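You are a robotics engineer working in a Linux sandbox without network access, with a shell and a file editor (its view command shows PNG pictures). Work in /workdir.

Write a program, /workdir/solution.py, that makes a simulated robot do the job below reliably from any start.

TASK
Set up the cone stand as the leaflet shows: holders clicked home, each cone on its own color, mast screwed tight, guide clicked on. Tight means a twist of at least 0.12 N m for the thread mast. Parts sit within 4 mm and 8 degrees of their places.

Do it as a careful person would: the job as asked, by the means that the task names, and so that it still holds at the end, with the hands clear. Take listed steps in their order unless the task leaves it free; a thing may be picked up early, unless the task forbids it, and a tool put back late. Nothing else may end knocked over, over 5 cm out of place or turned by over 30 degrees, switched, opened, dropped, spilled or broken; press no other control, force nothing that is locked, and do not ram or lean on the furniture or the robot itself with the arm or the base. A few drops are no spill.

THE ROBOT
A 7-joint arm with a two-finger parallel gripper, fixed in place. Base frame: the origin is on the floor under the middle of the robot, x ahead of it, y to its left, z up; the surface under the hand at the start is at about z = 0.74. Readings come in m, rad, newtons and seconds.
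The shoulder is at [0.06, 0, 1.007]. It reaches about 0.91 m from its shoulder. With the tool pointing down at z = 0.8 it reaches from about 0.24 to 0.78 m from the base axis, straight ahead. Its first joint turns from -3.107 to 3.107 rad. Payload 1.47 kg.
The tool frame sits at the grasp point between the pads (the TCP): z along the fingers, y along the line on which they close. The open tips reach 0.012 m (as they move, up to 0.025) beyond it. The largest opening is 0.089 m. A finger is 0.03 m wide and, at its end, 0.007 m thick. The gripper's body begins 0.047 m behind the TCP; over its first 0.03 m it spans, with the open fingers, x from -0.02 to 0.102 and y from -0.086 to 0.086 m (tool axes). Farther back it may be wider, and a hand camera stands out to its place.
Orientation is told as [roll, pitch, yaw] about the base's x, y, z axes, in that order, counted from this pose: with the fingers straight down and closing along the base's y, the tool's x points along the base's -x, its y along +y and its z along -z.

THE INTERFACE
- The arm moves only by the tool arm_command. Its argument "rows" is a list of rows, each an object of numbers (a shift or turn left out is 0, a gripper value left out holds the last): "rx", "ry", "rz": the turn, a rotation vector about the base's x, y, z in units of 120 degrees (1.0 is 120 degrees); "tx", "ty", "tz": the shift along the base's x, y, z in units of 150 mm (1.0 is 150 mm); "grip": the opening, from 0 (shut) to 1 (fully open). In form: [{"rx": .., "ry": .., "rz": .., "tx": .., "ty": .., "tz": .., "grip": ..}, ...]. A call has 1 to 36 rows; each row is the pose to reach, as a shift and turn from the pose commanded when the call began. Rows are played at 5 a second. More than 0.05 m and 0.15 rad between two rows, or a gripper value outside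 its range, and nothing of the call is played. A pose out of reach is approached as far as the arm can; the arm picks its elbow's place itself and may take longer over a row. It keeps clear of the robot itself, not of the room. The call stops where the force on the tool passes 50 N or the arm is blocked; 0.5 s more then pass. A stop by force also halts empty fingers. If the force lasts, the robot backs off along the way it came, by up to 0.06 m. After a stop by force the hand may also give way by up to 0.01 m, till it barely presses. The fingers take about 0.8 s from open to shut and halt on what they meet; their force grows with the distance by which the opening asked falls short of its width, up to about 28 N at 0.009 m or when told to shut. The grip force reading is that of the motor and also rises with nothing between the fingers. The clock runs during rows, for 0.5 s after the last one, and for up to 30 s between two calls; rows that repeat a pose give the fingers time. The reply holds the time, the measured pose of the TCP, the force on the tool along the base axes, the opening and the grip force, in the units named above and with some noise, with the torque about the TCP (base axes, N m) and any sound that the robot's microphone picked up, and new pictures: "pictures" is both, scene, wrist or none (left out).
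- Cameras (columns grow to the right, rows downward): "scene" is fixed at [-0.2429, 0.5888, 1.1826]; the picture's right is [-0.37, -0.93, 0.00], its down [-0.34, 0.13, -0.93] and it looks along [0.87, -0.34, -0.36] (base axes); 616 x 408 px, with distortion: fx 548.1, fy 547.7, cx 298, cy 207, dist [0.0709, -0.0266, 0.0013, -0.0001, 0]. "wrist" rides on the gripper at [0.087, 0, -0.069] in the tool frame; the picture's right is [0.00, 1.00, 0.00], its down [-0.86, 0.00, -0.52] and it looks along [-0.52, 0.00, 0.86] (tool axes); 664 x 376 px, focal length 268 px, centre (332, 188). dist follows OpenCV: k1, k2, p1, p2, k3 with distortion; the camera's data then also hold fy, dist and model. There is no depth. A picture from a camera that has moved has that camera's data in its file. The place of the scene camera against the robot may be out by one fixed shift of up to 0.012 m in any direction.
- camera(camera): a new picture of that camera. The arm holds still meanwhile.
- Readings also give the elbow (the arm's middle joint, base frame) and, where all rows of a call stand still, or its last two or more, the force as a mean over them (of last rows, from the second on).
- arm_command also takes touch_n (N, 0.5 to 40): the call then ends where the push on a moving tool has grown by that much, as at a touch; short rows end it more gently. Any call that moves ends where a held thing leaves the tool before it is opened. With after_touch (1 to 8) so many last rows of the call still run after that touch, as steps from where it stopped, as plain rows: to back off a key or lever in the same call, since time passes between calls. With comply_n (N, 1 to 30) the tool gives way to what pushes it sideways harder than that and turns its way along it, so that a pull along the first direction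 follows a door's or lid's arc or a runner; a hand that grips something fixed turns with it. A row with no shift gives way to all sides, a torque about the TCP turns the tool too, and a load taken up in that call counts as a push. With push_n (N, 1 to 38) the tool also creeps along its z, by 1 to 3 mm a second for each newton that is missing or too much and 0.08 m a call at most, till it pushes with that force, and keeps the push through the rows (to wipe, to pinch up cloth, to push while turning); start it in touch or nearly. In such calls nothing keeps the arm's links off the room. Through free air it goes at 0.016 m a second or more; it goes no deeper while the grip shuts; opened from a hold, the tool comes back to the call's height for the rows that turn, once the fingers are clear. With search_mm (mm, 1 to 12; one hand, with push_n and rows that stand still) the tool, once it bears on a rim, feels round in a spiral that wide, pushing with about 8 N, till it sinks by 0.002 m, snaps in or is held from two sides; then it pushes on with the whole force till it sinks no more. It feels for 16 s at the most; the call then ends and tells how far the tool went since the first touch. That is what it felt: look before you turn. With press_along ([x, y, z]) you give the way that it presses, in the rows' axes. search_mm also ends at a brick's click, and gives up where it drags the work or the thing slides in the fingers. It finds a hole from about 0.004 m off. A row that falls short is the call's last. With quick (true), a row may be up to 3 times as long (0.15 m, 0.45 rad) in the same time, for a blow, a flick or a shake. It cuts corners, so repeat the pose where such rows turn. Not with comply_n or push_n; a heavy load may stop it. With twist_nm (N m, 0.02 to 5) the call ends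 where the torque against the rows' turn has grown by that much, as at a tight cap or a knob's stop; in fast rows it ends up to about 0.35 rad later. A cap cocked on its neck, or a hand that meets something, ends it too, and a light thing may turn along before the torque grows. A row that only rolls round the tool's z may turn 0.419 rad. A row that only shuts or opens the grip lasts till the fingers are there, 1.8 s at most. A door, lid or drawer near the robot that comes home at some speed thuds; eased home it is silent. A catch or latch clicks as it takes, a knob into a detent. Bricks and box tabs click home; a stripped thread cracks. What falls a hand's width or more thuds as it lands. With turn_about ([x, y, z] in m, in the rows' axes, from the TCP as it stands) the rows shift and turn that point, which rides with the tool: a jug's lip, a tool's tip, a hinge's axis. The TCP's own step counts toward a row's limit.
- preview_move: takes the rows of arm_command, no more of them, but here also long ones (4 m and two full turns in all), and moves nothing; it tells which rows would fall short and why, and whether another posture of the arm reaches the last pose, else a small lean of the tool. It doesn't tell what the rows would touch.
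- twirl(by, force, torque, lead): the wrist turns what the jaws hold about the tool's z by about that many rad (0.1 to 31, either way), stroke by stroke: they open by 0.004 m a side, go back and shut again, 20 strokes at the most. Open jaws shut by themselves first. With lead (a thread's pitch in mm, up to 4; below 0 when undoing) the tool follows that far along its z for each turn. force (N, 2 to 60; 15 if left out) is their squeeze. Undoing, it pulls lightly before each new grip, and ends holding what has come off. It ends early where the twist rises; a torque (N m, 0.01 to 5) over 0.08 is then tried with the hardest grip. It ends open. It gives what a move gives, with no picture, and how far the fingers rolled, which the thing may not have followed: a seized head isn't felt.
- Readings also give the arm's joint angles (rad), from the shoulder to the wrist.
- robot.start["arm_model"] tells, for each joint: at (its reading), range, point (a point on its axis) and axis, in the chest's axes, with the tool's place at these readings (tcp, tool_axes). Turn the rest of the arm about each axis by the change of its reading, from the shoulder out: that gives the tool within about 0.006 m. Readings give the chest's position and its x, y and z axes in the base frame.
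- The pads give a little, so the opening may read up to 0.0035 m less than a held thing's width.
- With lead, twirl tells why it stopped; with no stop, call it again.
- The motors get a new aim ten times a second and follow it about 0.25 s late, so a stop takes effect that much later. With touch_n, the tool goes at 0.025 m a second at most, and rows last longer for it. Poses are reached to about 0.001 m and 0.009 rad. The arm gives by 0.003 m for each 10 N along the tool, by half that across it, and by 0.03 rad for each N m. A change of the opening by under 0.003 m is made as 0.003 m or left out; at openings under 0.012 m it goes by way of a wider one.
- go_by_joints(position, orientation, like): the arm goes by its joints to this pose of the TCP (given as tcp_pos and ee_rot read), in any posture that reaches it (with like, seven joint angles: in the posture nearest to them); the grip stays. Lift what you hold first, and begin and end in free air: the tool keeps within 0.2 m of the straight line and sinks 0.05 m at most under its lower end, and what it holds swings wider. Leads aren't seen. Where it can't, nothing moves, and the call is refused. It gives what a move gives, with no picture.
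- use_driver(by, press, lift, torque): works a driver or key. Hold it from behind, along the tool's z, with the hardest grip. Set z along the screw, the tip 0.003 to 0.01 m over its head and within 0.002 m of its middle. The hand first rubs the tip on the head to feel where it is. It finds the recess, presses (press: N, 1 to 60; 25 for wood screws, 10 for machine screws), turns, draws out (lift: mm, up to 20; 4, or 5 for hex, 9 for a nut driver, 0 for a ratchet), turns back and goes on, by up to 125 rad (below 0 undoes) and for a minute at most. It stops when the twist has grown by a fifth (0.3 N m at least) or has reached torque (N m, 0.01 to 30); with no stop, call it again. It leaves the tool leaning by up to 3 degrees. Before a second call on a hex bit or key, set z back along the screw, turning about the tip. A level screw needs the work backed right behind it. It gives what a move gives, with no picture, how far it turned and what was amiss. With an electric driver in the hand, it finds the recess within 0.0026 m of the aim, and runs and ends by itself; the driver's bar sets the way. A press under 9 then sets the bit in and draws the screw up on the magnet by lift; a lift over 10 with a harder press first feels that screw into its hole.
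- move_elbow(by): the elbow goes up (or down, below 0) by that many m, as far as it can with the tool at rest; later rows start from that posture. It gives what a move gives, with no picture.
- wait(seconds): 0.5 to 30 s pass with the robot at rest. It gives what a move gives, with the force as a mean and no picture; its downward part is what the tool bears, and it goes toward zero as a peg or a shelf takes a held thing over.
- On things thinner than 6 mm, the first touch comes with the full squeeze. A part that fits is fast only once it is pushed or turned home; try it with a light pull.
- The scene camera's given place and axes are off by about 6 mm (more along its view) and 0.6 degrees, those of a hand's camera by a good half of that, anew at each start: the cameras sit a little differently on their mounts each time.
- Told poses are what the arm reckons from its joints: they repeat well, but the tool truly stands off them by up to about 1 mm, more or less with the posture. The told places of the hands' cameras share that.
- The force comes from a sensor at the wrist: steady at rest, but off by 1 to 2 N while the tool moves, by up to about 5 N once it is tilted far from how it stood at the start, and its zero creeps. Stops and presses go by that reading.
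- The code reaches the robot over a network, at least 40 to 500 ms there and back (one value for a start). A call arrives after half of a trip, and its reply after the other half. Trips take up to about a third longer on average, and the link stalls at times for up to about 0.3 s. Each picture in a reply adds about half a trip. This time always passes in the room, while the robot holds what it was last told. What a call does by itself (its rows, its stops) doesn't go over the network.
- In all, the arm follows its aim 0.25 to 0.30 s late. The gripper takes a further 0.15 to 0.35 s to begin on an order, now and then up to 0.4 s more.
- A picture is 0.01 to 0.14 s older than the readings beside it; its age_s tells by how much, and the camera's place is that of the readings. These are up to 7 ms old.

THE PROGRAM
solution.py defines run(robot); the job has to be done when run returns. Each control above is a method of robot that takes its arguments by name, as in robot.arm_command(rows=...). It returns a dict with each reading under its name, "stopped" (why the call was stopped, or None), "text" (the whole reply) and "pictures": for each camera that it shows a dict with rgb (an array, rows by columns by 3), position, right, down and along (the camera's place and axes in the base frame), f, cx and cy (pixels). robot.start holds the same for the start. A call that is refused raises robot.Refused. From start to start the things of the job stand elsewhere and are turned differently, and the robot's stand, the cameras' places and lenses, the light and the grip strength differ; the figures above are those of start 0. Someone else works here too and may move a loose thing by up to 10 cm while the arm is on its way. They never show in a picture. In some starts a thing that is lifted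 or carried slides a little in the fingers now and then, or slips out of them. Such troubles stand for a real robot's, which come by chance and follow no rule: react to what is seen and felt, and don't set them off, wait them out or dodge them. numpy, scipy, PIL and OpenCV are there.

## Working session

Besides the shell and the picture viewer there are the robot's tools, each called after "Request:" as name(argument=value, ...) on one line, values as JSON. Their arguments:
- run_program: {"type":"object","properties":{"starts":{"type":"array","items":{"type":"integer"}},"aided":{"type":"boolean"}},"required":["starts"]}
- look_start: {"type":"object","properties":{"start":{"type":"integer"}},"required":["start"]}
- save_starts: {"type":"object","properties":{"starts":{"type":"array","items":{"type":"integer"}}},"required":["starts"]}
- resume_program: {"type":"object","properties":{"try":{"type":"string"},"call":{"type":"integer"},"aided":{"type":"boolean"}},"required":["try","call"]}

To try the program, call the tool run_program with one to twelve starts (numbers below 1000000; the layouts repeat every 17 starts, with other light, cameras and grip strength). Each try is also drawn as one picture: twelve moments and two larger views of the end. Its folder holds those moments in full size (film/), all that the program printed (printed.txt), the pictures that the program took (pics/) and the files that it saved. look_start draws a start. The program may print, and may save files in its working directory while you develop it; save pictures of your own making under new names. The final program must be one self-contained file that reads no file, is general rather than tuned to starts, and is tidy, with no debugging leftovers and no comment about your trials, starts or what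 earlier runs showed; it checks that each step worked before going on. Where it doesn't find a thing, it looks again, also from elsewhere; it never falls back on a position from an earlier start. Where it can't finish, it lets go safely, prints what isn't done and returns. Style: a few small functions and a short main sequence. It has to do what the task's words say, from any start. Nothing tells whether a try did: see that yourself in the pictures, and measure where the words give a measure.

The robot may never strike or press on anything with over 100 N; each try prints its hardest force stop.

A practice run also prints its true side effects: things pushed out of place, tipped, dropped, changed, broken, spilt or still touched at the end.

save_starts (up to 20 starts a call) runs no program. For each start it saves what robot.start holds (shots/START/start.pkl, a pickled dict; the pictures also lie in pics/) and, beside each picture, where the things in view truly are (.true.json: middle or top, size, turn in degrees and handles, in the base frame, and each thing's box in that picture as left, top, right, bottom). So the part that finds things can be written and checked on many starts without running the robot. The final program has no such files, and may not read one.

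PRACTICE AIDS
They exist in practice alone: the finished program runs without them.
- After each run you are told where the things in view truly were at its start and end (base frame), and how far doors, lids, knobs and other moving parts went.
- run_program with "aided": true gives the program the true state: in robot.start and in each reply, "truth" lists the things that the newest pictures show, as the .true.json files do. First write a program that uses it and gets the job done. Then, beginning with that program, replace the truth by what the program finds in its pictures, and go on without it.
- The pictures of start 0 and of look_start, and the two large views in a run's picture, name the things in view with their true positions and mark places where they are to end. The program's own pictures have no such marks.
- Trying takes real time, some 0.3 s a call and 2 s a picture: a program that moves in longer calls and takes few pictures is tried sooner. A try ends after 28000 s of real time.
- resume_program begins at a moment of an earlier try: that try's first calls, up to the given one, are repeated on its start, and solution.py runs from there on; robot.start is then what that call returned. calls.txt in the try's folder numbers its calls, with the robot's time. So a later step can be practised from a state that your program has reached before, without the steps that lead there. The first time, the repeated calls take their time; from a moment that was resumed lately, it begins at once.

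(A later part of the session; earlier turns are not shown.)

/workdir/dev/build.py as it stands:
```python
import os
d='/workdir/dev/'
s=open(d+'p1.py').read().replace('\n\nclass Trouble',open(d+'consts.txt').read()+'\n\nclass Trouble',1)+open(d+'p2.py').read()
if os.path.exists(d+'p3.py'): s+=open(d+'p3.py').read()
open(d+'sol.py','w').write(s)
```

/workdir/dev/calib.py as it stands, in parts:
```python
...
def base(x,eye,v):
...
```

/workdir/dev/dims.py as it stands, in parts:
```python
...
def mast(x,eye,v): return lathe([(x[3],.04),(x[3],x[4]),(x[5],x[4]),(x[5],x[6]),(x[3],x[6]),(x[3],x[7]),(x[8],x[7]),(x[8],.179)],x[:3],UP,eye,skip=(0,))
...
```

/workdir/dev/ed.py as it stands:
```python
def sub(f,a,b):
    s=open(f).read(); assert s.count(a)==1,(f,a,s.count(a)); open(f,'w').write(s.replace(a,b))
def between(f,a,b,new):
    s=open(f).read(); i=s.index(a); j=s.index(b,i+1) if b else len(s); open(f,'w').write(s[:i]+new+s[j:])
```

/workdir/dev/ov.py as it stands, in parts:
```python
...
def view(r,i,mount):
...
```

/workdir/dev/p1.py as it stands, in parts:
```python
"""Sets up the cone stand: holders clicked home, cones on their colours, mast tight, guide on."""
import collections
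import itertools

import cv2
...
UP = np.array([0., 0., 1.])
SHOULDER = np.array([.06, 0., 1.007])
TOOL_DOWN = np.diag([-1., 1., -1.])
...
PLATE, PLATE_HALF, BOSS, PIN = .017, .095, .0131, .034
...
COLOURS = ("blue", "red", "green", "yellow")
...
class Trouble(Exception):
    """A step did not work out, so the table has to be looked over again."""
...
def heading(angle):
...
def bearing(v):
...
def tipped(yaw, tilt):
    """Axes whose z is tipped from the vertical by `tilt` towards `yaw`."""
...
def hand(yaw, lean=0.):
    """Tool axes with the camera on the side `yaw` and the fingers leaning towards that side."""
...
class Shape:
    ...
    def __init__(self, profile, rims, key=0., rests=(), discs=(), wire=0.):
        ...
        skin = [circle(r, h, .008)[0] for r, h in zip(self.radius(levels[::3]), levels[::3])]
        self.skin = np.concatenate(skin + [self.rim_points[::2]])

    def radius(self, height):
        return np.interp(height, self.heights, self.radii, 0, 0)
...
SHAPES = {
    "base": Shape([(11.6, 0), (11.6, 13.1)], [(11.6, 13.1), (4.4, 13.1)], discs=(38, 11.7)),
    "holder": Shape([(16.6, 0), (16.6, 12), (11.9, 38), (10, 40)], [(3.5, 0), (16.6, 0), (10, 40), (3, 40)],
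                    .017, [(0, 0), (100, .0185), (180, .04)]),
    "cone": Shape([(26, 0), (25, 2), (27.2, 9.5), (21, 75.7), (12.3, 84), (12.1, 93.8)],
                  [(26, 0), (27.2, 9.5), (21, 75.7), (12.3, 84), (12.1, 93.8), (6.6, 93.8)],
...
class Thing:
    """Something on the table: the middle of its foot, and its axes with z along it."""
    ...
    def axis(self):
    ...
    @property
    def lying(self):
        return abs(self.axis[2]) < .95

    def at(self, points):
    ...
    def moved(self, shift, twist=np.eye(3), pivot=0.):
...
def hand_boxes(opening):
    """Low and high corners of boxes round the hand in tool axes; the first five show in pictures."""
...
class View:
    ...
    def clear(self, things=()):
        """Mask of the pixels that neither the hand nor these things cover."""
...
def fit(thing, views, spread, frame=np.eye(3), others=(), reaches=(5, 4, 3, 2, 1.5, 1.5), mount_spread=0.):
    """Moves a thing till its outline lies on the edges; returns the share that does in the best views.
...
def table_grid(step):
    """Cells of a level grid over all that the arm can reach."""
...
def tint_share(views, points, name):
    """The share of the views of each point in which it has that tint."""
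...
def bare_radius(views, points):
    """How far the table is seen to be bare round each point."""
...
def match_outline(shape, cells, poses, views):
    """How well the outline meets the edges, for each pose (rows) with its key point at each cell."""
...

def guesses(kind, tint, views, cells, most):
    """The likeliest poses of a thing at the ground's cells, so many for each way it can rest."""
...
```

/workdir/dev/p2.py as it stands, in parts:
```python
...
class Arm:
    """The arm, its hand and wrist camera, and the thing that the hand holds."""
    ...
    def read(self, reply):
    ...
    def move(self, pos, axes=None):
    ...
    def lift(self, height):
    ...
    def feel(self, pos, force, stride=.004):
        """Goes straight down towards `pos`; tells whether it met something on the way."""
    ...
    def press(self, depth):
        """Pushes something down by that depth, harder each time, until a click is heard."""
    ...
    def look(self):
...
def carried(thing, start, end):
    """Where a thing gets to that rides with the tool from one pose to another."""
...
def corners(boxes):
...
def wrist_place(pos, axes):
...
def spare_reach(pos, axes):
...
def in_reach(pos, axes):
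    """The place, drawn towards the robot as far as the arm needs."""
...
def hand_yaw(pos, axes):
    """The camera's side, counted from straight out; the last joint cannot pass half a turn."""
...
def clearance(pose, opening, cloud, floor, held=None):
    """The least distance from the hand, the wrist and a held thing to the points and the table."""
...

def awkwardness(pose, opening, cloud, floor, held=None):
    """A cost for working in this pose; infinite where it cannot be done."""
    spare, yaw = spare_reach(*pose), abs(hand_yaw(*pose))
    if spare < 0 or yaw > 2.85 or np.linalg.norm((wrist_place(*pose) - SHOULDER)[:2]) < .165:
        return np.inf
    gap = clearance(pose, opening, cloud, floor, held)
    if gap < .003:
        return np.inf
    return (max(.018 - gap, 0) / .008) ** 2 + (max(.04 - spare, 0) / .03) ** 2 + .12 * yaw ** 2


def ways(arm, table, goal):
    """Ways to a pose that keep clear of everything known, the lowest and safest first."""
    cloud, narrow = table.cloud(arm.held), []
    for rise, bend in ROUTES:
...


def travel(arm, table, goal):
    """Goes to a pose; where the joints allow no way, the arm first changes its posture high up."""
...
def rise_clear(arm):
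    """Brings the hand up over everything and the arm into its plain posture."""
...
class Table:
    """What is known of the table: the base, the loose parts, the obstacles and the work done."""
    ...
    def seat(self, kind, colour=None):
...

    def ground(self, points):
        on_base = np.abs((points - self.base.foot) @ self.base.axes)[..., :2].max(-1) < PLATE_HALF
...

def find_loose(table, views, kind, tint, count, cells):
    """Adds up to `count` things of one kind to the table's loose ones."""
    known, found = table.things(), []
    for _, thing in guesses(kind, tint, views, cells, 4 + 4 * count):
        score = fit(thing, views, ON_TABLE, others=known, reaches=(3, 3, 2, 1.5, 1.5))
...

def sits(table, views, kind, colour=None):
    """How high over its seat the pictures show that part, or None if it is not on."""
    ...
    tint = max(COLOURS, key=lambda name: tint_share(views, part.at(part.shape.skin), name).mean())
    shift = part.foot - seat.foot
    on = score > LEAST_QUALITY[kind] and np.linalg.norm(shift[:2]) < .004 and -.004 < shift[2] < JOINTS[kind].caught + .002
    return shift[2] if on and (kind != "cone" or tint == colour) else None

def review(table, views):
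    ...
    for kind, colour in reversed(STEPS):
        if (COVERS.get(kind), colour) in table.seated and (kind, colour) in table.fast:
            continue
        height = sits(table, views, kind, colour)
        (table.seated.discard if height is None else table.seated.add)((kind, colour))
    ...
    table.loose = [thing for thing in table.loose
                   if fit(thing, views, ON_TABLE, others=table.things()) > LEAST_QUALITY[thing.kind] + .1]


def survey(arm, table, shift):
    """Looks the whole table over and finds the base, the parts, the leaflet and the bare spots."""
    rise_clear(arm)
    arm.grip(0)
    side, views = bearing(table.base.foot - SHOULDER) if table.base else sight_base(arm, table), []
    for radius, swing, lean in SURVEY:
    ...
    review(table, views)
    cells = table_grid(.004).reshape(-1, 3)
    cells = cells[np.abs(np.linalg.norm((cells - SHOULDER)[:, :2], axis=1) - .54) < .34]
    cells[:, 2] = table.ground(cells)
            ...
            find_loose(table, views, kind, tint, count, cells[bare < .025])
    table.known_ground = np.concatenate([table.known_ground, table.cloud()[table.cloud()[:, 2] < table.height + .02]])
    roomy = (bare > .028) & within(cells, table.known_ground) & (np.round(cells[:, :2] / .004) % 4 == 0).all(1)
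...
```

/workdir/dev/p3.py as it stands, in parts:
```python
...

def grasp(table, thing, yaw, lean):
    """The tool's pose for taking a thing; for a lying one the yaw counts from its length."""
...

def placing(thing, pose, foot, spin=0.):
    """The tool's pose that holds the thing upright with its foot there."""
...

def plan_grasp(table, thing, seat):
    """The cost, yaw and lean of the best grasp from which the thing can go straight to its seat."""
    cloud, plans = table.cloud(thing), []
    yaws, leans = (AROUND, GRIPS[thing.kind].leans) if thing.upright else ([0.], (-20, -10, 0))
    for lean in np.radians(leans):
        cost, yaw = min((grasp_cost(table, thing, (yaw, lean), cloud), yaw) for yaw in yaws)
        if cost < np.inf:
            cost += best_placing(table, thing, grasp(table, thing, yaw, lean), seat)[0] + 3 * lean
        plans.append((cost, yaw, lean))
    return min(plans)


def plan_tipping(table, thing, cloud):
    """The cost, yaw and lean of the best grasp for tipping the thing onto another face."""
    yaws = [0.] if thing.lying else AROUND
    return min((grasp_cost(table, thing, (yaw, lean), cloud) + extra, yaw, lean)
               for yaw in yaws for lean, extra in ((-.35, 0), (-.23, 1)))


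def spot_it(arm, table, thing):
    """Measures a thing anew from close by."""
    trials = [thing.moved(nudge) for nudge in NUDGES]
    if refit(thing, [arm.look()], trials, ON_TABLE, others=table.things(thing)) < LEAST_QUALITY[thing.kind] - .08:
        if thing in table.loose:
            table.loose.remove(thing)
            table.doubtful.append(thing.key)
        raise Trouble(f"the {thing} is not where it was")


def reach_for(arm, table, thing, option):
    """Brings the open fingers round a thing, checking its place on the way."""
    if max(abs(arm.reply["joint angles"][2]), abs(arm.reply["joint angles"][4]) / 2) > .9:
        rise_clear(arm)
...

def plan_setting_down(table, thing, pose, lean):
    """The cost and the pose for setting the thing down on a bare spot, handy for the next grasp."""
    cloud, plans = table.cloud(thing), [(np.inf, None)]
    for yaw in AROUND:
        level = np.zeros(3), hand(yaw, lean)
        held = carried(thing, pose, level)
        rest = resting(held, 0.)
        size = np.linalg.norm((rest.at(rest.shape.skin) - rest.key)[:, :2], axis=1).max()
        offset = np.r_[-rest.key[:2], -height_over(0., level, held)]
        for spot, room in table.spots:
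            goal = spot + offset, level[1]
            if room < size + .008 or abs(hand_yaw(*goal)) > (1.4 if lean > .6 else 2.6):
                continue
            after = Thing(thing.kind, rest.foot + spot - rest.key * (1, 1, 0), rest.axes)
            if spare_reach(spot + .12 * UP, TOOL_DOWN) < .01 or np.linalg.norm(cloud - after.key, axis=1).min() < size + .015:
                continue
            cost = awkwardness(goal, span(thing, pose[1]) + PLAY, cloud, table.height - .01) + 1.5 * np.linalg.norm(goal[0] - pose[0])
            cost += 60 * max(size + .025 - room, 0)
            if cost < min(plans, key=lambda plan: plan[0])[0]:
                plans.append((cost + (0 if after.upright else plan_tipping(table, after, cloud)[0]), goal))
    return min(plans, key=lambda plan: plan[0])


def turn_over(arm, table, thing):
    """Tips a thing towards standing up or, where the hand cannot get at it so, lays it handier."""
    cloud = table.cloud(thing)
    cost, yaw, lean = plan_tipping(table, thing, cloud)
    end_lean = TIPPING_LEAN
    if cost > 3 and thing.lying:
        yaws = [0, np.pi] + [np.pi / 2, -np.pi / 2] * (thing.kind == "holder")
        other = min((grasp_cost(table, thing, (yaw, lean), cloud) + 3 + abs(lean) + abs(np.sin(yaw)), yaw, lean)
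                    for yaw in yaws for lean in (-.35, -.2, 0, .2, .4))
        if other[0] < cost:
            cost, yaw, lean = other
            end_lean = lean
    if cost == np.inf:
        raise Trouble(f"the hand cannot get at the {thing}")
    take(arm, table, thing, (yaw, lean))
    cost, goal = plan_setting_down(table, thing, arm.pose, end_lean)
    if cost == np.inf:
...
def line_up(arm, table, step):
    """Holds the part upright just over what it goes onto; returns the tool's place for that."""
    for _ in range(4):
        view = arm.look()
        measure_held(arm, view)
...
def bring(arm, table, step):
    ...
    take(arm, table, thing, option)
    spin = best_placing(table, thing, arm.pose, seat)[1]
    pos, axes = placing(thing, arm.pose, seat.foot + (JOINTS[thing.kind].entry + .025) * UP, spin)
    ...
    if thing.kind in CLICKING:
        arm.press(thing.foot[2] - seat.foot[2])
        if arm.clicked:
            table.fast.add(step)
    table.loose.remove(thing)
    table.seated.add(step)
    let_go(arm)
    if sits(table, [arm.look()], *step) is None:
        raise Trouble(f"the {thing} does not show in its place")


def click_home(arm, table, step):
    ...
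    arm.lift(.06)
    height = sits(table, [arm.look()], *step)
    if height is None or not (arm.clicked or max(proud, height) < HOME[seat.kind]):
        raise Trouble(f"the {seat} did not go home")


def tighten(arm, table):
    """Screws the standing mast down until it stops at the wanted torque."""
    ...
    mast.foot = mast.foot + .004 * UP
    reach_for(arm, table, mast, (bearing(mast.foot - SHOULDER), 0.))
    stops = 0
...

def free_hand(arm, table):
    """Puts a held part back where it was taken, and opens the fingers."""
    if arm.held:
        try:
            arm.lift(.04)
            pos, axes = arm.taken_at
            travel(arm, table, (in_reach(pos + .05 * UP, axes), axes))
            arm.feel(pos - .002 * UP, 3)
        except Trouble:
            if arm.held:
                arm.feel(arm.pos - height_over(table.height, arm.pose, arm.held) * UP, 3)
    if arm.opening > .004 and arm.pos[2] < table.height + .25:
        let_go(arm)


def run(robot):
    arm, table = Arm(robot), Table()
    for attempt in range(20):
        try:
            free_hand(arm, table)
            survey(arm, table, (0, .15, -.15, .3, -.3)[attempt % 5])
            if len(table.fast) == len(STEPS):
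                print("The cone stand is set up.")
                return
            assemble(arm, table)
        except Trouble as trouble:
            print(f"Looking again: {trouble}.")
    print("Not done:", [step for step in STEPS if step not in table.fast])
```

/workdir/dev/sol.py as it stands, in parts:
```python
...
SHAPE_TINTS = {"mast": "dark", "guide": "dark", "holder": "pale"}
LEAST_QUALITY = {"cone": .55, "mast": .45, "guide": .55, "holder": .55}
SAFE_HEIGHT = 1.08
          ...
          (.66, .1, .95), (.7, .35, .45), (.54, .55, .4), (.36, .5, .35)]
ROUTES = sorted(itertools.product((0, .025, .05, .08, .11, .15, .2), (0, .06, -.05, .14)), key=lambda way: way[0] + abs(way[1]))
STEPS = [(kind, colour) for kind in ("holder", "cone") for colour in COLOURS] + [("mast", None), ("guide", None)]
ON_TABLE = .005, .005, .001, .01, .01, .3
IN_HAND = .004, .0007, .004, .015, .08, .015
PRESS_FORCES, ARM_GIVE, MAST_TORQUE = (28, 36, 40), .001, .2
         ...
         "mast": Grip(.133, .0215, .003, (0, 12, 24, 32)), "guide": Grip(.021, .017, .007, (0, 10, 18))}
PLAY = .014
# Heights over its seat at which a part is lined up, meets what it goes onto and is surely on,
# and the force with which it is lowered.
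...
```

View /tmp/a.png

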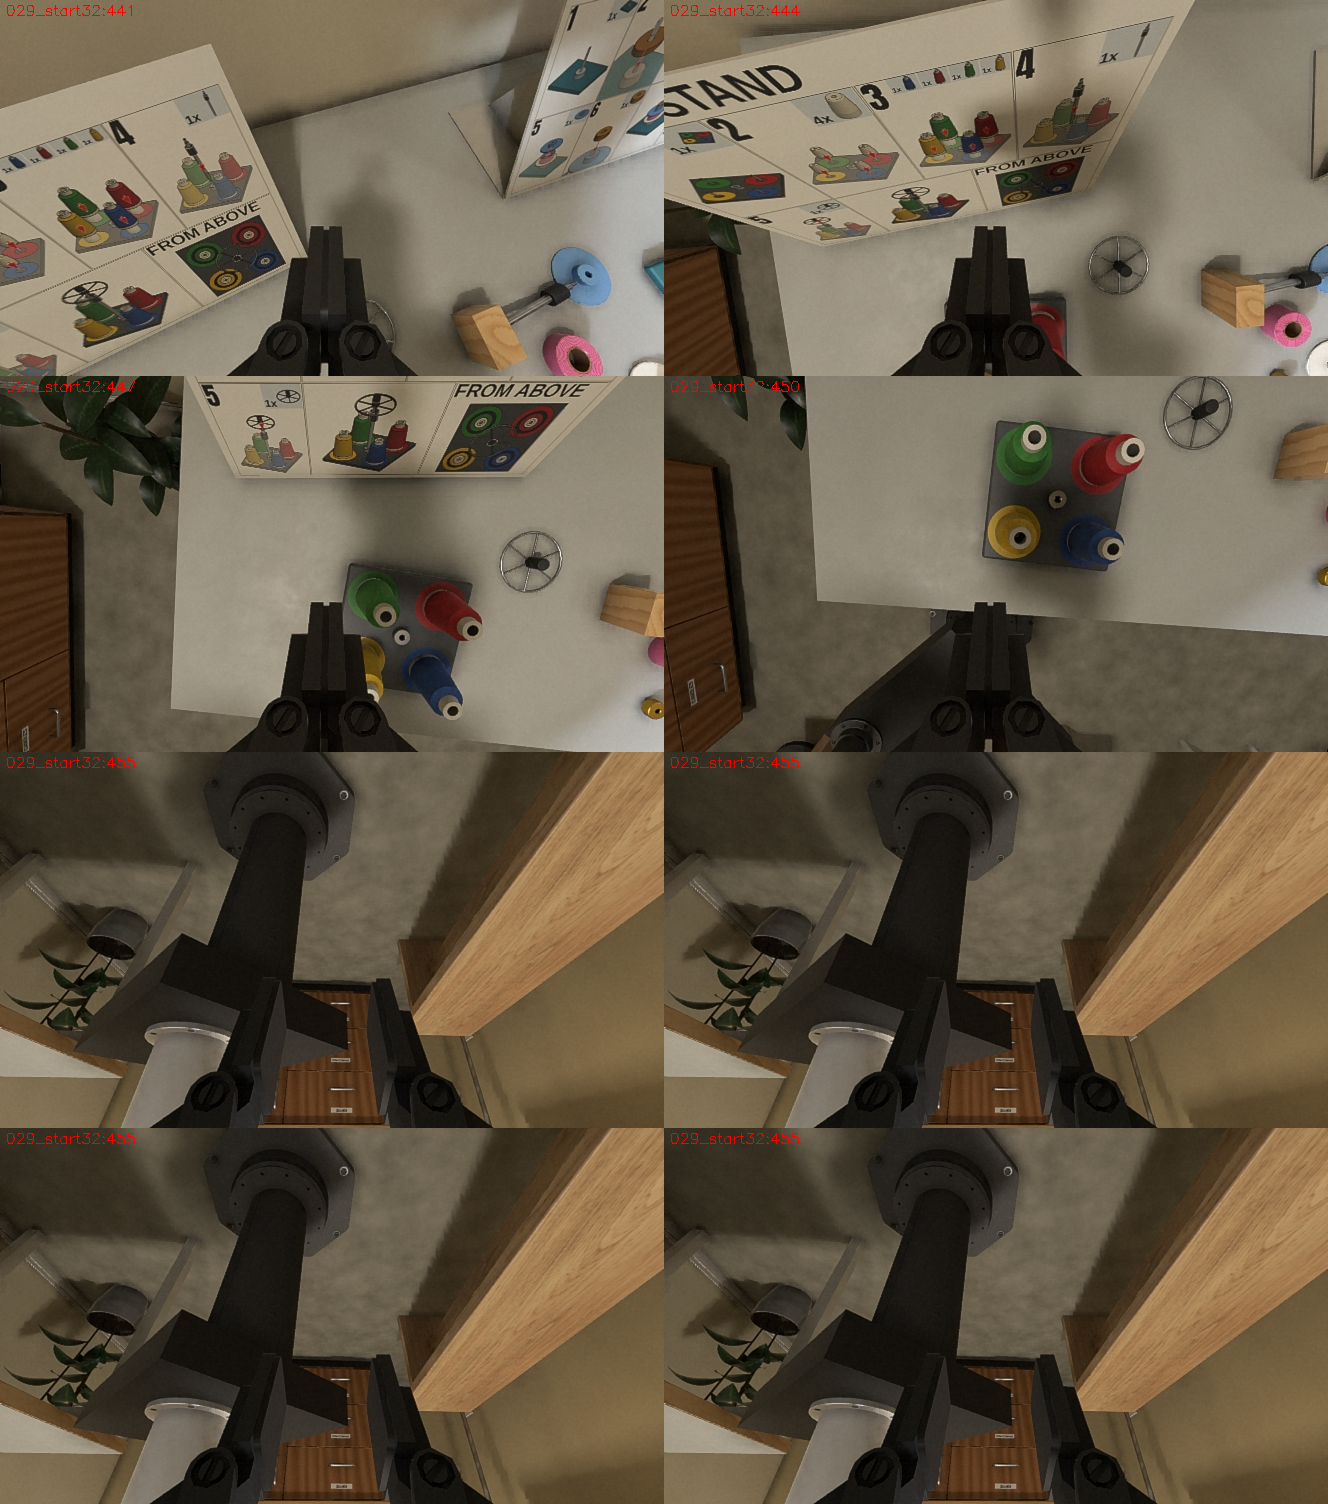

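```bash
cd /workdir/dev; python3 - <<'E'
from ed import *
sub('p2.py','for _, thing in guesses(kind, tint, views, cells, 4 + 4 * count):','for thing in guesses(kind, tint, views, cells, 4 + 3 * count):')
E
python3 build.py; python3 t8.py
```

```text
24 0.80 0.80 0.78 0.78 0.52 0.50 [0.86 0.04 0.76] [0.1 0.1 1. ]
25 0.82 0.81 0.76 0.72 0.52 0.52 [0.7  0.17 0.76] [-0.1 -0.   1. ]
26 0.83 0.81 0.81 0.77 0.50 0.48 [0.62 0.18 0.76] [-0. -0.  1.]
27 0.85 0.84 0.84 0.83 0.58 0.55 [0.84 0.21 0.75] [-0.1  0.  -1. ]
28 0.81 0.80 0.77 0.73 0.47 0.46 [0.6  0.37 0.76] [0.  0.1 1. ]
29 0.79 0.78 0.77 0.65 0.51 0.45 [0.73 0.23 0.76] [ 0. -0.  1.]
30 0.86 0.82 0.80 0.78 0.49 0.48 [0.41 0.62 0.75] [-0.1  0.   1. ]
31 0.86 0.82 0.76 0.68 0.54 0.49 [0.69 0.25 0.76] [0.  0.1 1. ]
32 0.86 0.82 0.77 0.75 0.48 0.46 [ 0.75 -0.03  0.76] [-1.  -0.3 -0. ]
33 0.78 0.76 0.73 0.67 0.58 0.52 [ 0.82 -0.22  0.76] [-0.   0.2  1. ]
37 0.85 0.83 0.80 0.75 0.51 0.50 [0.7  0.11 0.76] [-0. -0.  1.]
40 0.86 0.85 0.78 0.77 0.53 0.52 [0.71 0.14 0.76] [-0.  0.  1.]Traceback (most recent call last):
  File "/workdir/dev/t8.py", line 20, in <module>
    cv2.imwrite('/tmp/a.png',np.vstack([np.hstack(ims[k:k+4]) for k in range(0,12,4)]))
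                             ~~~~~~~~~^^^^^^^^^^^^^^^^^^^^^^^^^^^^^^^^^^^^^^^^^^^^^^^^
    return _nx.concatenate(arrs, 0, dtype=dtype, casting=casting)
           ~~~~~~~~~~~~~~~^^^^^^^^^^^^^^^^^^^^^^^^^^^^^^^^^^^^^^^
ValueError: all the input array dimensions except for the concatenation axis must match exactly, but along dimension 1, the array at index 0 has size 960 and the array at index 2 has size 946
```

```bash
cd /workdir/dev; python3 - <<'E'
from ed import *
import re
for f in 'p1.py','p3.py':
    s=open(f).read(); s=s.replace('.lying','.slanted').replace('def lying','def slanted'); open(f,'w').write(s)
between('p1.py','def guesses(',None,'''def guesses(kind, tint, views, cells, rests, most):
    """The likeliest poses of a thing at the ground's cells, so many for each way of resting."""
    shape, masked = SHAPES[kind], [(view, view.clear()) for view in views]
    for tilt, height in rests:
        yaws = np.arange(18 if tilt % 180 else 1) * np.pi / 9
        poses, found = np.array([tipped(yaw, np.radians(tilt)) for yaw in yaws]), []
        keys = cells + (height + shape.key * poses[0, 2, 2]) * UP
        keys = keys[tint_share(views, keys, tint) > .45]
        tiles = np.floor(keys / (.04, .04, .01)) @ (1e6, 1e3, 1)
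        for tile in np.unique(tiles):
            near = keys[tiles == tile]
            score = match_outline(shape, near, poses, masked)
            for pose in np.argsort(-score.max(1))[:2]:
                foot = near[score[pose].argmax()] - shape.key * poses[pose, :, 2]
                found.append((score[pose].max(), Thing(kind, foot, poses[pose], tint)))
        yield from (thing for _, thing in sorted(found, key=lambda pair: -pair[0])[:most])
''')
sub('p1.py','''        self.skin = np.concatenate(skin + [self.rim_points[::2]])
''','''        self.skin = np.concatenate(skin + [self.rim_points[::2]])
        self.leanings = [(tilt, -(self.skin @ tipped(0, np.radians(tilt))[2]).min()) for tilt in range(0, 181, 20)]
''')
# ---- table
between('p2.py','def find_loose(','def sits(','''def find_loose(table, views, kind, tint, cells, rests):
    """Adds things of one kind to the table's loose ones, as long as some are missing."""
    known, found = table.things(), []
    for thing in guesses(kind, tint, views, cells, rests, 4 + 3 * table.missing(kind, tint)):
        score = fit(thing, views, ANYHOW, others=known, reaches=(6, 4, 3, 2, 1.5, 1.5))
        score -= .15 * any(np.linalg.norm(thing.key - key) < .02 for key in table.doubtful)
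        found.append((score - .12 * (kind == "mast" and not thing.upright), thing))
    for score, thing in sorted(found, key=lambda pair: -pair[0]):
        taken = any(np.linalg.norm(thing.key - other.key) < .026 for other in table.things()
                    if other.kind != "block" and COVERS.get(other.kind) != kind)
        if table.missing(kind, tint) and score > LEAST_QUALITY[kind] and not taken:
            table.loose.append(thing)
            if kind == "mast" and thing.upright and table.ground(thing.foot) == table.height:
                table.block = Thing("block", np.r_[thing.foot[:2], table.height])


def find_parts(table, views, cells):
    """Looks for the missing parts: at rest on the ground, and then leaning on something."""
    by_base = cells[np.abs((cells - table.base.foot) @ table.base.axes)[:, :2].max(1) < PLATE_HALF + .04]
    raised = [by_base * (1, 1, 0) + (table.height + level * PLATE) * UP for level in range(4)]
    for kind, tint in PARTS:
        if table.missing(kind, tint):
            find_loose(table, views, kind, tint, cells, SHAPES[kind].rests)
    for kind, tint in PARTS:
        if table.missing(kind, tint):
            find_loose(table, views, kind, tint, np.unique(np.concatenate([cells] + raised), axis=0), SHAPES[kind].leanings)


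''')
sub('p2.py','''    def ground(self, points):''','''    def missing(self, kind, tint):
        """How many parts of this kind and tint have not been found."""
        return (4 if kind == "holder" else 1) - sum((thing.kind, thing.tint) == (kind, tint) for thing in self.things())

    def ground(self, points):''')
sub('p2.py','''    shift = part.foot - seat.foot
    on = score > LEAST_QUALITY[kind] and np.linalg.norm(shift[:2]) < .004 and -.004 < shift[2] < JOINTS[kind].caught + .002
''','''    shift, joint = part.key - seat.key, JOINTS[kind]
    centred = np.linalg.norm(shift[:2]) < .004 + joint.lean * seat.shape.key
    on = score > LEAST_QUALITY[kind] - .03 and centred and -.004 < shift[2] < joint.caught + .002
''')
sub('p2.py','''        if (COVERS.get(kind), colour) in table.seated and (kind, colour) in table.fast:
            continue
''','''        if (kind, colour) in table.fast and (kind == "holder" or (COVERS.get(kind), colour) in table.seated):
            continue
''')
sub('p2.py','''if fit(thing, views, ON_TABLE, others=table.things()) > LEAST_QUALITY[thing.kind] + .1]''','''if fit(thing, views, ANYHOW, others=table.things()) > LEAST_QUALITY[thing.kind] + .1]''')
between('p2.py','    cells = table_grid(.004).reshape(-1, 3)\n','    table.known_ground = np.concatenate','''    cells = work_area(table)
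    bare = bare_radius(views, cells)
    find_parts(table, views, cells[bare < .025])
''')
sub('p2.py','def survey(arm, table, shift):','''def work_area(table):
    """Cells on the ground round the base that are within reach and not under the leaflet."""
    cells = table_grid(.004).reshape(-1, 3)
    cells[:, 2] = table.ground(cells)
    wanted = np.abs(np.linalg.norm((cells - SHOULDER)[:, :2], axis=1) - .54) < .34
    wanted &= np.linalg.norm(cells - table.base.foot, axis=1) < .58
    if table.leaflet is not None:
        wanted &= ~within(cells, table.leaflet.reshape(-1, 3))
    return cells[wanted]


def survey(arm, table, shift):''')
between('p2.py','def awkwardness(','def ways(','''def awkwardness(pose, opening, cloud, floor, held=None):
    """A cost for working in this pose; infinite where it cannot be done."""
    spare, yaw = spare_reach(*pose), abs(hand_yaw(*pose))
    elbow_room = np.linalg.norm((wrist_place(*pose) - SHOULDER)[:2]) - .165
    if spare < 0 or yaw > 2.85 or elbow_room < 0:
        return np.inf
    gap = clearance(pose, opening, cloud, floor, held)
    if gap < .003:
        return np.inf
    wants = (.018 - gap) / .008, (.04 - spare) / .03, (.06 - elbow_room) / .04
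    return sum(max(want, 0) ** 2 for want in wants) + .12 * yaw ** 2


''')
sub('consts.txt','LEAST_QUALITY = {"cone": .55, "mast": .45, "guide": .55, "holder": .55}','''PARTS = [("cone", colour) for colour in COLOURS] + list(SHAPE_TINTS.items())
LEAST_QUALITY = {"cone": .55, "mast": .48, "guide": .58, "holder": .58}''')
sub('consts.txt','IN_HAND =','ANYHOW = .006, .006, .006, .15, .15, .3\nIN_HAND =')
sub('consts.txt','PLAY = .014\n','''PLAY, TIGHT_PLAY = .014, .006
# How the hand stands to a thing: its yaw and lean, its shift to the camera's side and upwards,
# and how much wider than the thing it opens.
Grasp = collections.namedtuple("Grasp", "yaw lean shift rise play", defaults=(0., 0., PLAY))
''')
# ---- grasps
between('p3.py','def grasp(table','def placing(','''def grasp(table, thing, way):
    """The tool's pose for taking a thing; for a slanted one the yaw counts from its length."""
    grip, yaw = GRIPS[thing.kind], np.float64(way.yaw + thing.slanted * bearing(thing.axis))
    axes = hand(yaw, way.lean)
    height = grip.height if span(thing, axes) == grip.width else thing.shape.heights[-1] / 2
    pos = thing.foot + height * thing.axis - .012 * axes[:, 2] + way.shift * heading(yaw) + way.rise * UP
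    lowest = pos[2] + (corners(hand_boxes(grip.width)[:2]) @ axes[2]).min()
    return pos + max(table.ground(thing.key) + grip.floor - lowest, 0) * UP, axes


def grasp_cost(table, thing, way, cloud):
    pos, axes = grasp(table, thing, way)
    opening = span(thing, axes) + way.play
    if opening > .089 or spare_reach(pos + .05 * UP, axes) < 0:
        return np.inf
    return awkwardness((pos, axes), opening, cloud, table.height)


''')
between('p3.py','def plan_grasp(','def spot_it(','''def plan_grasp(table, thing, seat):
    """The cost of the best grasp from which the thing can go straight to its seat, and that grasp."""
    cloud, plans = table.cloud(thing), []
    yaws, leans = (AROUND, GRIPS[thing.kind].leans) if thing.upright else ([0.], (-20, -10, 0))
    for lean in np.radians(leans):
        cost, way = min((grasp_cost(table, thing, Grasp(yaw, lean), cloud), Grasp(yaw, lean)) for yaw in yaws)
        if cost < np.inf:
            cost += best_placing(table, thing, grasp(table, thing, way), seat)[0] + 3 * lean
        plans.append((cost, way))
    return min(plans)


def plan_tipping(table, thing, cloud):
    """The cost of the best grasp for tipping the thing onto another face, and that grasp."""
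    ways = [Grasp(yaw, lean) for yaw in ([0.] if thing.slanted else AROUND) for lean in (-.35, -.23)]
    return min((grasp_cost(table, thing, way, cloud) + 8 * (way.lean + .35), way) for way in ways)


def plan_freeing(table, thing, cloud):
    """The cost of the best grasp for just getting the thing out of where it is, and that grasp."""
    yaws = [quarter * np.pi / 2 + skew for quarter in range(4) for skew in (0, .2, -.2)] if thing.slanted else AROUND
    ways = itertools.product(yaws, (-.4, -.2, 0, .2, .4), (0, .008, -.008, .016, -.016), (0, .008), (PLAY, TIGHT_PLAY))
    plans = []
    for way in itertools.starmap(Grasp, ways):
        skew = thing.slanted * (abs(np.sin(way.yaw)) + 4 * abs(np.sin(2 * way.yaw)))
        odd = skew + abs(way.lean) + (way.shift / .01) ** 2 + 200 * way.rise + 250 * (PLAY - way.play)
        if thing.slanted or abs(way.shift) < .01:
            plans.append((grasp_cost(table, thing, way, cloud) + 3 + odd, way))
    return min(plans)


''')
between('p3.py','def reach_for(','    arm.grip(0)\n    if abs(arm.opening','''def reach_for(arm, table, thing, way):
    """Brings the open fingers round a thing, checking its place on the way."""
    if max(abs(arm.reply["joint angles"][2]), abs(arm.reply["joint angles"][4]) / 2) > .9:
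        rise_clear(arm)
    pos, axes = grasp(table, thing, way)
    arm.grip(span(thing, axes) + way.play)
    travel(arm, table, (in_reach(pos + .075 * UP, axes), axes))
    spot_it(arm, table, thing)
    pos, axes = grasp(table, thing, way)
    arm.move(in_reach(pos + .06 * UP, axes), axes)
    if arm.feel(pos, 5) and arm.pos[2] > pos[2] + .003:
        raise Trouble(f"the hand touched something on its way to the {thing}")


def take(arm, table, thing, way):
    reach_for(arm, table, thing, way)
''')
between('p3.py','def plan_setting_down(','    cost, goal = plan_setting_down','''def plan_setting_down(table, thing, pose, lean):
    """The cost and the pose for setting the thing down on a bare spot, handy for the next grasp."""
    cloud, plans = table.cloud(thing), [(np.inf, None)]
    for yaw in AROUND:
        level = np.zeros(3), hand(yaw, lean)
        held = carried(thing, pose, level)
        rest = resting(held, 0.)
        middle = rest.at(rest.shape.heights[-1] / 2 * UP) * (1, 1, 0)
        size = np.linalg.norm((rest.at(rest.shape.skin) - middle)[:, :2], axis=1).max()
        offset = -middle - height_over(0., level, held) * UP
        for spot, room in table.spots:
            goal, after = (spot + offset, level[1]), rest.moved(spot - middle)
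            if room < min(size + .008, .07) or abs(hand_yaw(*goal)) > (1.4 if lean > .6 else 2.6):
                continue
            if spare_reach(spot + .12 * UP, TOOL_DOWN) < .01 or np.linalg.norm((cloud - spot)[:, :2], axis=1).min() < size + .015:
                continue
            cost = awkwardness(goal, span(thing, pose[1]) + PLAY, cloud, table.height - .01) + 1.5 * np.linalg.norm(goal[0] - pose[0])
            cost += 60 * max(size + .025 - room, 0)
            if cost < min(plans, key=lambda plan: plan[0])[0]:
                plans.append((cost + (0 if after.upright else plan_tipping(table, after, cloud)[0]), goal))
    return min(plans, key=lambda plan: plan[0])


def turn_over(arm, table, thing):
    """Tips a thing towards standing up or, where the hand cannot get at it so, puts it somewhere handier."""
    cloud, cost = table.cloud(thing), np.inf
    if not thing.upright and thing.kind != "mast":
        cost, way = plan_tipping(table, thing, cloud)
        end_lean = min(TIPPING_LEAN, way.lean + np.arccos(thing.axis[2]))
    if cost > 3 and (other := plan_freeing(table, thing, cloud))[0] <= cost:
        cost, way = other
        end_lean = way.lean
    if cost == np.inf:
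        raise Trouble(f"the hand cannot get at the {thing}")
    take(arm, table, thing, way)
''')
between('p3.py','    for _ in range(4):\n        if not thing.upright and','    spin = best_placing(table, thing, arm.pose','''    for _ in range(5):
        cost, way = plan_grasp(table, thing, seat) if thing.upright or thing.kind == "mast" else (np.inf, None)
        if cost < np.inf:
            break
        turn_over(arm, table, thing)
    else:
        raise Trouble(f"the {thing} could not be got ready to go on")
    take(arm, table, thing, way)
''')
sub('p3.py','''        arm.press(thing.foot[2] - seat.foot[2])
        if arm.clicked:
            table.fast.add(step)
''','''        arm.press(thing.foot[2] - seat.foot[2])
''')
sub('p3.py','''    if sits(table, [arm.look()], *step) is None:
        raise Trouble(f"the {thing} does not show in its place")
''','''    height = sits(table, [arm.look()], *step)
    if height is None:
        raise Trouble(f"the {thing} does not show in its place")
    if thing.kind in CLICKING and arm.clicked and height < HOME[thing.kind]:
        table.fast.add(step)
''')
sub('p3.py','(bearing(mast.foot - SHOULDER), 0.))','Grasp(bearing(mast.foot - SHOULDER), 0.))')
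between('p3.py','def free_hand(',None,'''def free_hand(arm, table):
    """Puts a held part back where it was taken, and draws the fingers clear of everything."""
    if arm.held:
        try:
            arm.lift(.04)
            pos, axes = arm.taken_at
            travel(arm, table, (in_reach(pos + .05 * UP, axes), axes))
            arm.feel(pos - .002 * UP, 3)
        except Trouble:
            if arm.held:
                arm.feel(arm.pos - height_over(table.height, arm.pose, arm.held) * UP, 3)
    if arm.held or arm.reply["finger_force"] > 5 and arm.opening > .004:
        let_go(arm)


def run(robot):
    arm, table = Arm(robot), Table()
    most_done = setbacks = 0
    while setbacks < PATIENCE:
        try:
            free_hand(arm, table)
            survey(arm, table, SURVEY_SHIFTS[setbacks % len(SURVEY_SHIFTS)])
            if len(table.fast) == len(STEPS):
                print("The cone stand is set up.")
                return
            if setbacks < 2 and any(table.missing(*part) for part in PARTS):
                raise Trouble("not all parts were found")
            assemble(arm, table)
        except Trouble as trouble:
            print(f"Looking again: {trouble}.")
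        setbacks = 0 if len(table.fast) > most_done else setbacks + 1
        most_done = max(most_done, len(table.fast))
    with contextlib.suppress(Trouble):
        free_hand(arm, table)
        rise_clear(arm)
    print("Not done:", ", ".join(f"{colour or 'the'} {kind}" for kind, colour in STEPS if (kind, colour) not in table.fast))
''')
sub('p1.py','import collections\n','import collections\nimport contextlib\n')
sub('consts.txt','ROUTES =','SURVEY_SHIFTS = 0, .15, -.15, .3, -.3\nPATIENCE = 10\nROUTES =')
E
python3 build.py; python3 -c "import sol"; grep -h "fit sits" ../runs/029*/dbg.txt | awk '{k=$3; if ($4=="cone") k="cone"; print k}' | sort | uniq -c; grep -h -A0 "fit sits holder" ../runs/029*/dbg.txt | head -5; grep -h "^[0-9]* grip" ../runs/029_start24/dbg.txt | head -8 | cut -c1-170
```

```text
    120 cone
     20 guide
    106 holder
     13 mast
    fit sits holder [0.3876 0.3636 0.7633] d [-1.3 -1.   6.6] turn 1.6 tilt 1.6 q 0.49
--
    fit sits holder [0.4619 0.4384 0.7572] d [-0.1 -0.   0.5] turn 0.2 tilt 0.2 q 0.95
--
    fit sits holder [0.3887 0.3642 0.757 ] d [ 0.2 -0.3  0.3] turn 0.2 tilt 0.2 q 0.95
4 grip<survey 2  t 8.8 [0.1212, 0.4759, 1.0597] F [-0.3, 0.2, -0.1] w 0.0 23.1 q357 [ 0.6  0.4 -0.3] mean force: [-0.29, 0.27, -0.17]
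54 grip<reach_for<take<turn_over<bring<assemble 2  t 143.9 [0.4148, 0.3236, 1.0603] F [-0.3, 0.2, -0.3] w 0.0455 0.0 q357 [ 0.6  0.4 -0.3] mean force: [-0.27, 0.16, -0.26
61 grip<take<turn_over<bring<assemble 2  t 163.9 [0.3724, 0.2153, 0.77] F [-0.1, 0.1, 0.2] w 0.0328 28.1 q357 [ 0.7 -0.7 -0.7] mean force: [0.05, 0.0, 0.11]
67 grip<let_go<turn_over<bring<assemble 2  t 186.3 [0.4413, 0.1718, 0.7676] F [-0.1, -0.1, -0.3] w 0.0467 0.2 q357 [-2.4 -0.1 -0.8] mean force: [-0.09, -0.08, -0.19]
72 grip<reach_for<take<bring<assemble 2  t 197.1 [0.4996, 0.1928, 1.0597] F [-0.3, -0.1, -0.2] w 0.0467 0.0 q357 [ 0.5  0.4 -0.3] mean force: [-0.18, -0.11, -0.11]
78 grip<take<bring<assemble 2  t 213.7 [0.4441, 0.1774, 0.7675] F [-0.2, 0.3, -0.1] w 0.0325 27.9 q357 [ 0.6 -0.3 -0.4] mean force: [-0.14, 0.19, -0.1]
85 grip<survey 2  t 226.9 [0.4671, 0.2534, 1.0597] F [-0.2, 0.1, -0.4] w 0.0 22.3 q357 [ 0.6  0.4 -0.3] mean force: [-0.19, 0.19, -0.31]
116 grip<reach_for<take<turn_over<bring<assemble 2  t 298.4 [0.126, 0.354, 1.0597] F [-0.1, 0.4, -0.4] w 0.0465 0.1 q357 [ 0.6  0.6 -0.5] mean force: [-0.2, 0.32, -0.47]
```

```bash
cd /workdir/dev; python3 - <<'E'
import glob,re,numpy as np
H={}
for d in sorted(glob.glob('/workdir/runs/029*')):
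    L=open(d+'/dbg.txt').read().split('\n')
    for a,b in zip(L,L[1:]):
        m=re.search(r'fit sits (.*?) \[.*d \[([^]]*)\].* q ([\d.]+)',b)
        if m and 'look<bring' in a: H.setdefault(m.group(1).split()[-1],[]).append([float(x) for x in m.group(2).split()]+[float(m.group(3))])
for k,v in H.items():
    v=np.array(v); print(k,len(v),'dz',v[:,2].min(),np.median(v[:,2]),v[:,2].max(),'lat',np.hypot(v[:,0],v[:,1]).max().round(1),'q',v[:,3].min())
E
cat >> wrap.py <<'E'
def dropper(m,rob,plan,seed):
    """dev only: opens the fingers part way through carries. plan: kind -> (probability, most)"""
    rng=np.random.default_rng(seed); follow=m.Arm.follow; left={k:v[1] for k,v in plan.items()}
    def f(arm,poses):
        who=[x.name for x in traceback.extract_stack()]
        k=arm.held and arm.held.kind
        if k in plan and left[k]>0 and 'travel' in who and 'free_hand' not in who and rng.random()<plan[k][0]*(.3 if 'turn_over' in who else 1):
            left[k]-=1; n=min(int(len(poses)*rng.random()**plan[k][2]),len(poses)-1); a=max(n-8,0)
            if a: follow(arm,poses[:a])
            part=poses[a:n+4]; part=part+part[-1:]*2; rows=arm.rows(part); w=min((arm.opening+.02)/.089,1)
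            for r in rows[max(n-a-2,0):]: r['grip']=w
            lost=arm.held; rob.log('  DROP',lost,n,len(poses),m.carried(lost,arm.pose,poses[n]).foot); builtins.print(f'[{rob.n}] DROP {lost} {n}/{len(poses)}')
            arm.held=None; arm.call('arm_command',rows=rows); arm.aim=arm.pos; arm.grip(0)
            raise m.Trouble('dropped')
        return follow(arm,poses)
    m.Arm.follow=f
E
cat > wrapper_solution.py <<'E'
import os,sys; os.environ['OMP_NUM_THREADS']=os.environ['OPENBLAS_NUM_THREADS']='1'
sys.path.insert(0,'/workdir/dev')
import sol,wrap
def run(robot):
    r=wrap.Rec(robot); wrap.instrument(sol,r)
    cfg=eval(open('/workdir/dev/config').read())
    seed=int(robot.start['pictures']['wrist']['rgb'].sum())+cfg.get('seed',0)
    if cfg.get('plans'): wrap.dropper(sol,r,cfg['plans'][seed%len(cfg['plans'])],seed)
    p=sol.print; n=[0]
    def pr(*a):
        if 'dropped' in a[0]: return
        p(*a); n[0]+=1
        if n[0]>=cfg['maxtrouble']: raise KeyboardInterrupt
    sol.print=pr
    try: sol.run(r)
    except KeyboardInterrupt: pass
    r.log('cpu',wrap.time.process_time())
E
cp wrapper_solution.py ../solution.py
cat > t9.py <<'E'
# feasibility of freeing grasps for things in contact with obstacles
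from sol import *
import time,sys
rng=np.random.default_rng(0)
def trial(kind,nh,nc,region):
    T=Table(); b=SHOULDER*(1,1,0)+rng.uniform(.42,.58)*heading(np.float64(rng.uniform(0,.8)))+.757*UP
    T.base=Thing('base',b,turn(rng.uniform(0,6)*UP)); T.colours=list(COLOURS)
    T.seated={('holder',c) for c in COLOURS[:nh]}|{('cone',c) for c in COLOURS[:nc]}
    cloud=T.cloud(); sh=SHAPES[kind]; tilt,h=sh.rests[1]
    for _ in range(3000):
        p=T.base.at(np.r_[rng.uniform(-region,region,2),0]); g=T.ground(p); ax=tipped(rng.uniform(0,6.28),np.radians(tilt))
        t=Thing(kind,np.r_[(p-sh.key*ax[:,2])[:2],g+h],ax)
        loc=(cloud[cloud[:,2]>g+.003]-t.foot)@t.axes; r=np.hypot(loc[:,0],loc[:,1]); hz=np.clip(loc[:,2],1e-4,sh.heights[-1]-1e-4)
        gap=np.hypot(np.maximum(r-sh.radius(hz),0),loc[:,2]-hz).min()
        if 0<gap<.003 and (g>.75)==(region<.1): break
    else: return None
    T.loose=[t]; c=T.cloud(t); t0=time.time(); a=plan_tipping(T,t,c)[0]; f=plan_freeing(T,t,c)
    return a,f[0],time.time()-t0
for kind,nh,nc,region in [('holder',0,0,.09),('holder',3,0,.09),('holder',2,0,.13),('cone',4,0,.09),('cone',4,0,.16),('cone',4,2,.09),('cone',4,3,.16),('mast',4,4,.16)]:
    R=np.array([x for x in (trial(kind,nh,nc,region) for _ in range(20)) if x]); print(kind,nh,nc,region,len(R),'tip ok %.2f free ok %.2f t %.1f'%(np.isfinite(R[:,0]).mean(),np.isfinite(R[:,1]).mean(),R[:,2].mean()),flush=True)
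E
python3 t9.py
```

```text
holder 46 dz -0.2 0.5 7.0 lat 2.4 q 0.85
cone 44 dz -1.5 -0.4 0.8 lat 1.3 q 0.76
mast 10 dz 2.7 5.3 7.4 lat 6.8 q 0.71
guide 10 dz -1.1 -0.1 0.8 lat 0.6 q 0.74
holder 0 0 0.09 20 tip ok 0.35 free ok 1.00 t 0.5
holder 3 0 0.09 20 tip ok 0.45 free ok 1.00 t 0.6
holder 2 0 0.13 20 tip ok 0.05 free ok 1.00 t 0.5
cone 4 0 0.09 20 tip ok 0.15 free ok 0.75 t 0.3
cone 4 0 0.16 20 tip ok 0.65 free ok 1.00 t 0.2
cone 4 2 0.09 20 tip ok 0.20 free ok 0.80 t 0.5
cone 4 3 0.16 20 tip ok 0.25 free ok 1.00 t 0.5
mast 4 4 0.16 20 tip ok 0.10 free ok 0.85 t 0.6
```

```bash
cd /workdir/dev; cat > config <<'E'
{'maxtrouble':9,'seed':0,'plans':[{'holder':(.6,3,.5),'guide':(1,1,.8)},{'cone':(.7,3,.6)},{'mast':(1,1,.8),'guide':(1,1,.8)}]}
E
```

```text
(no output)
```

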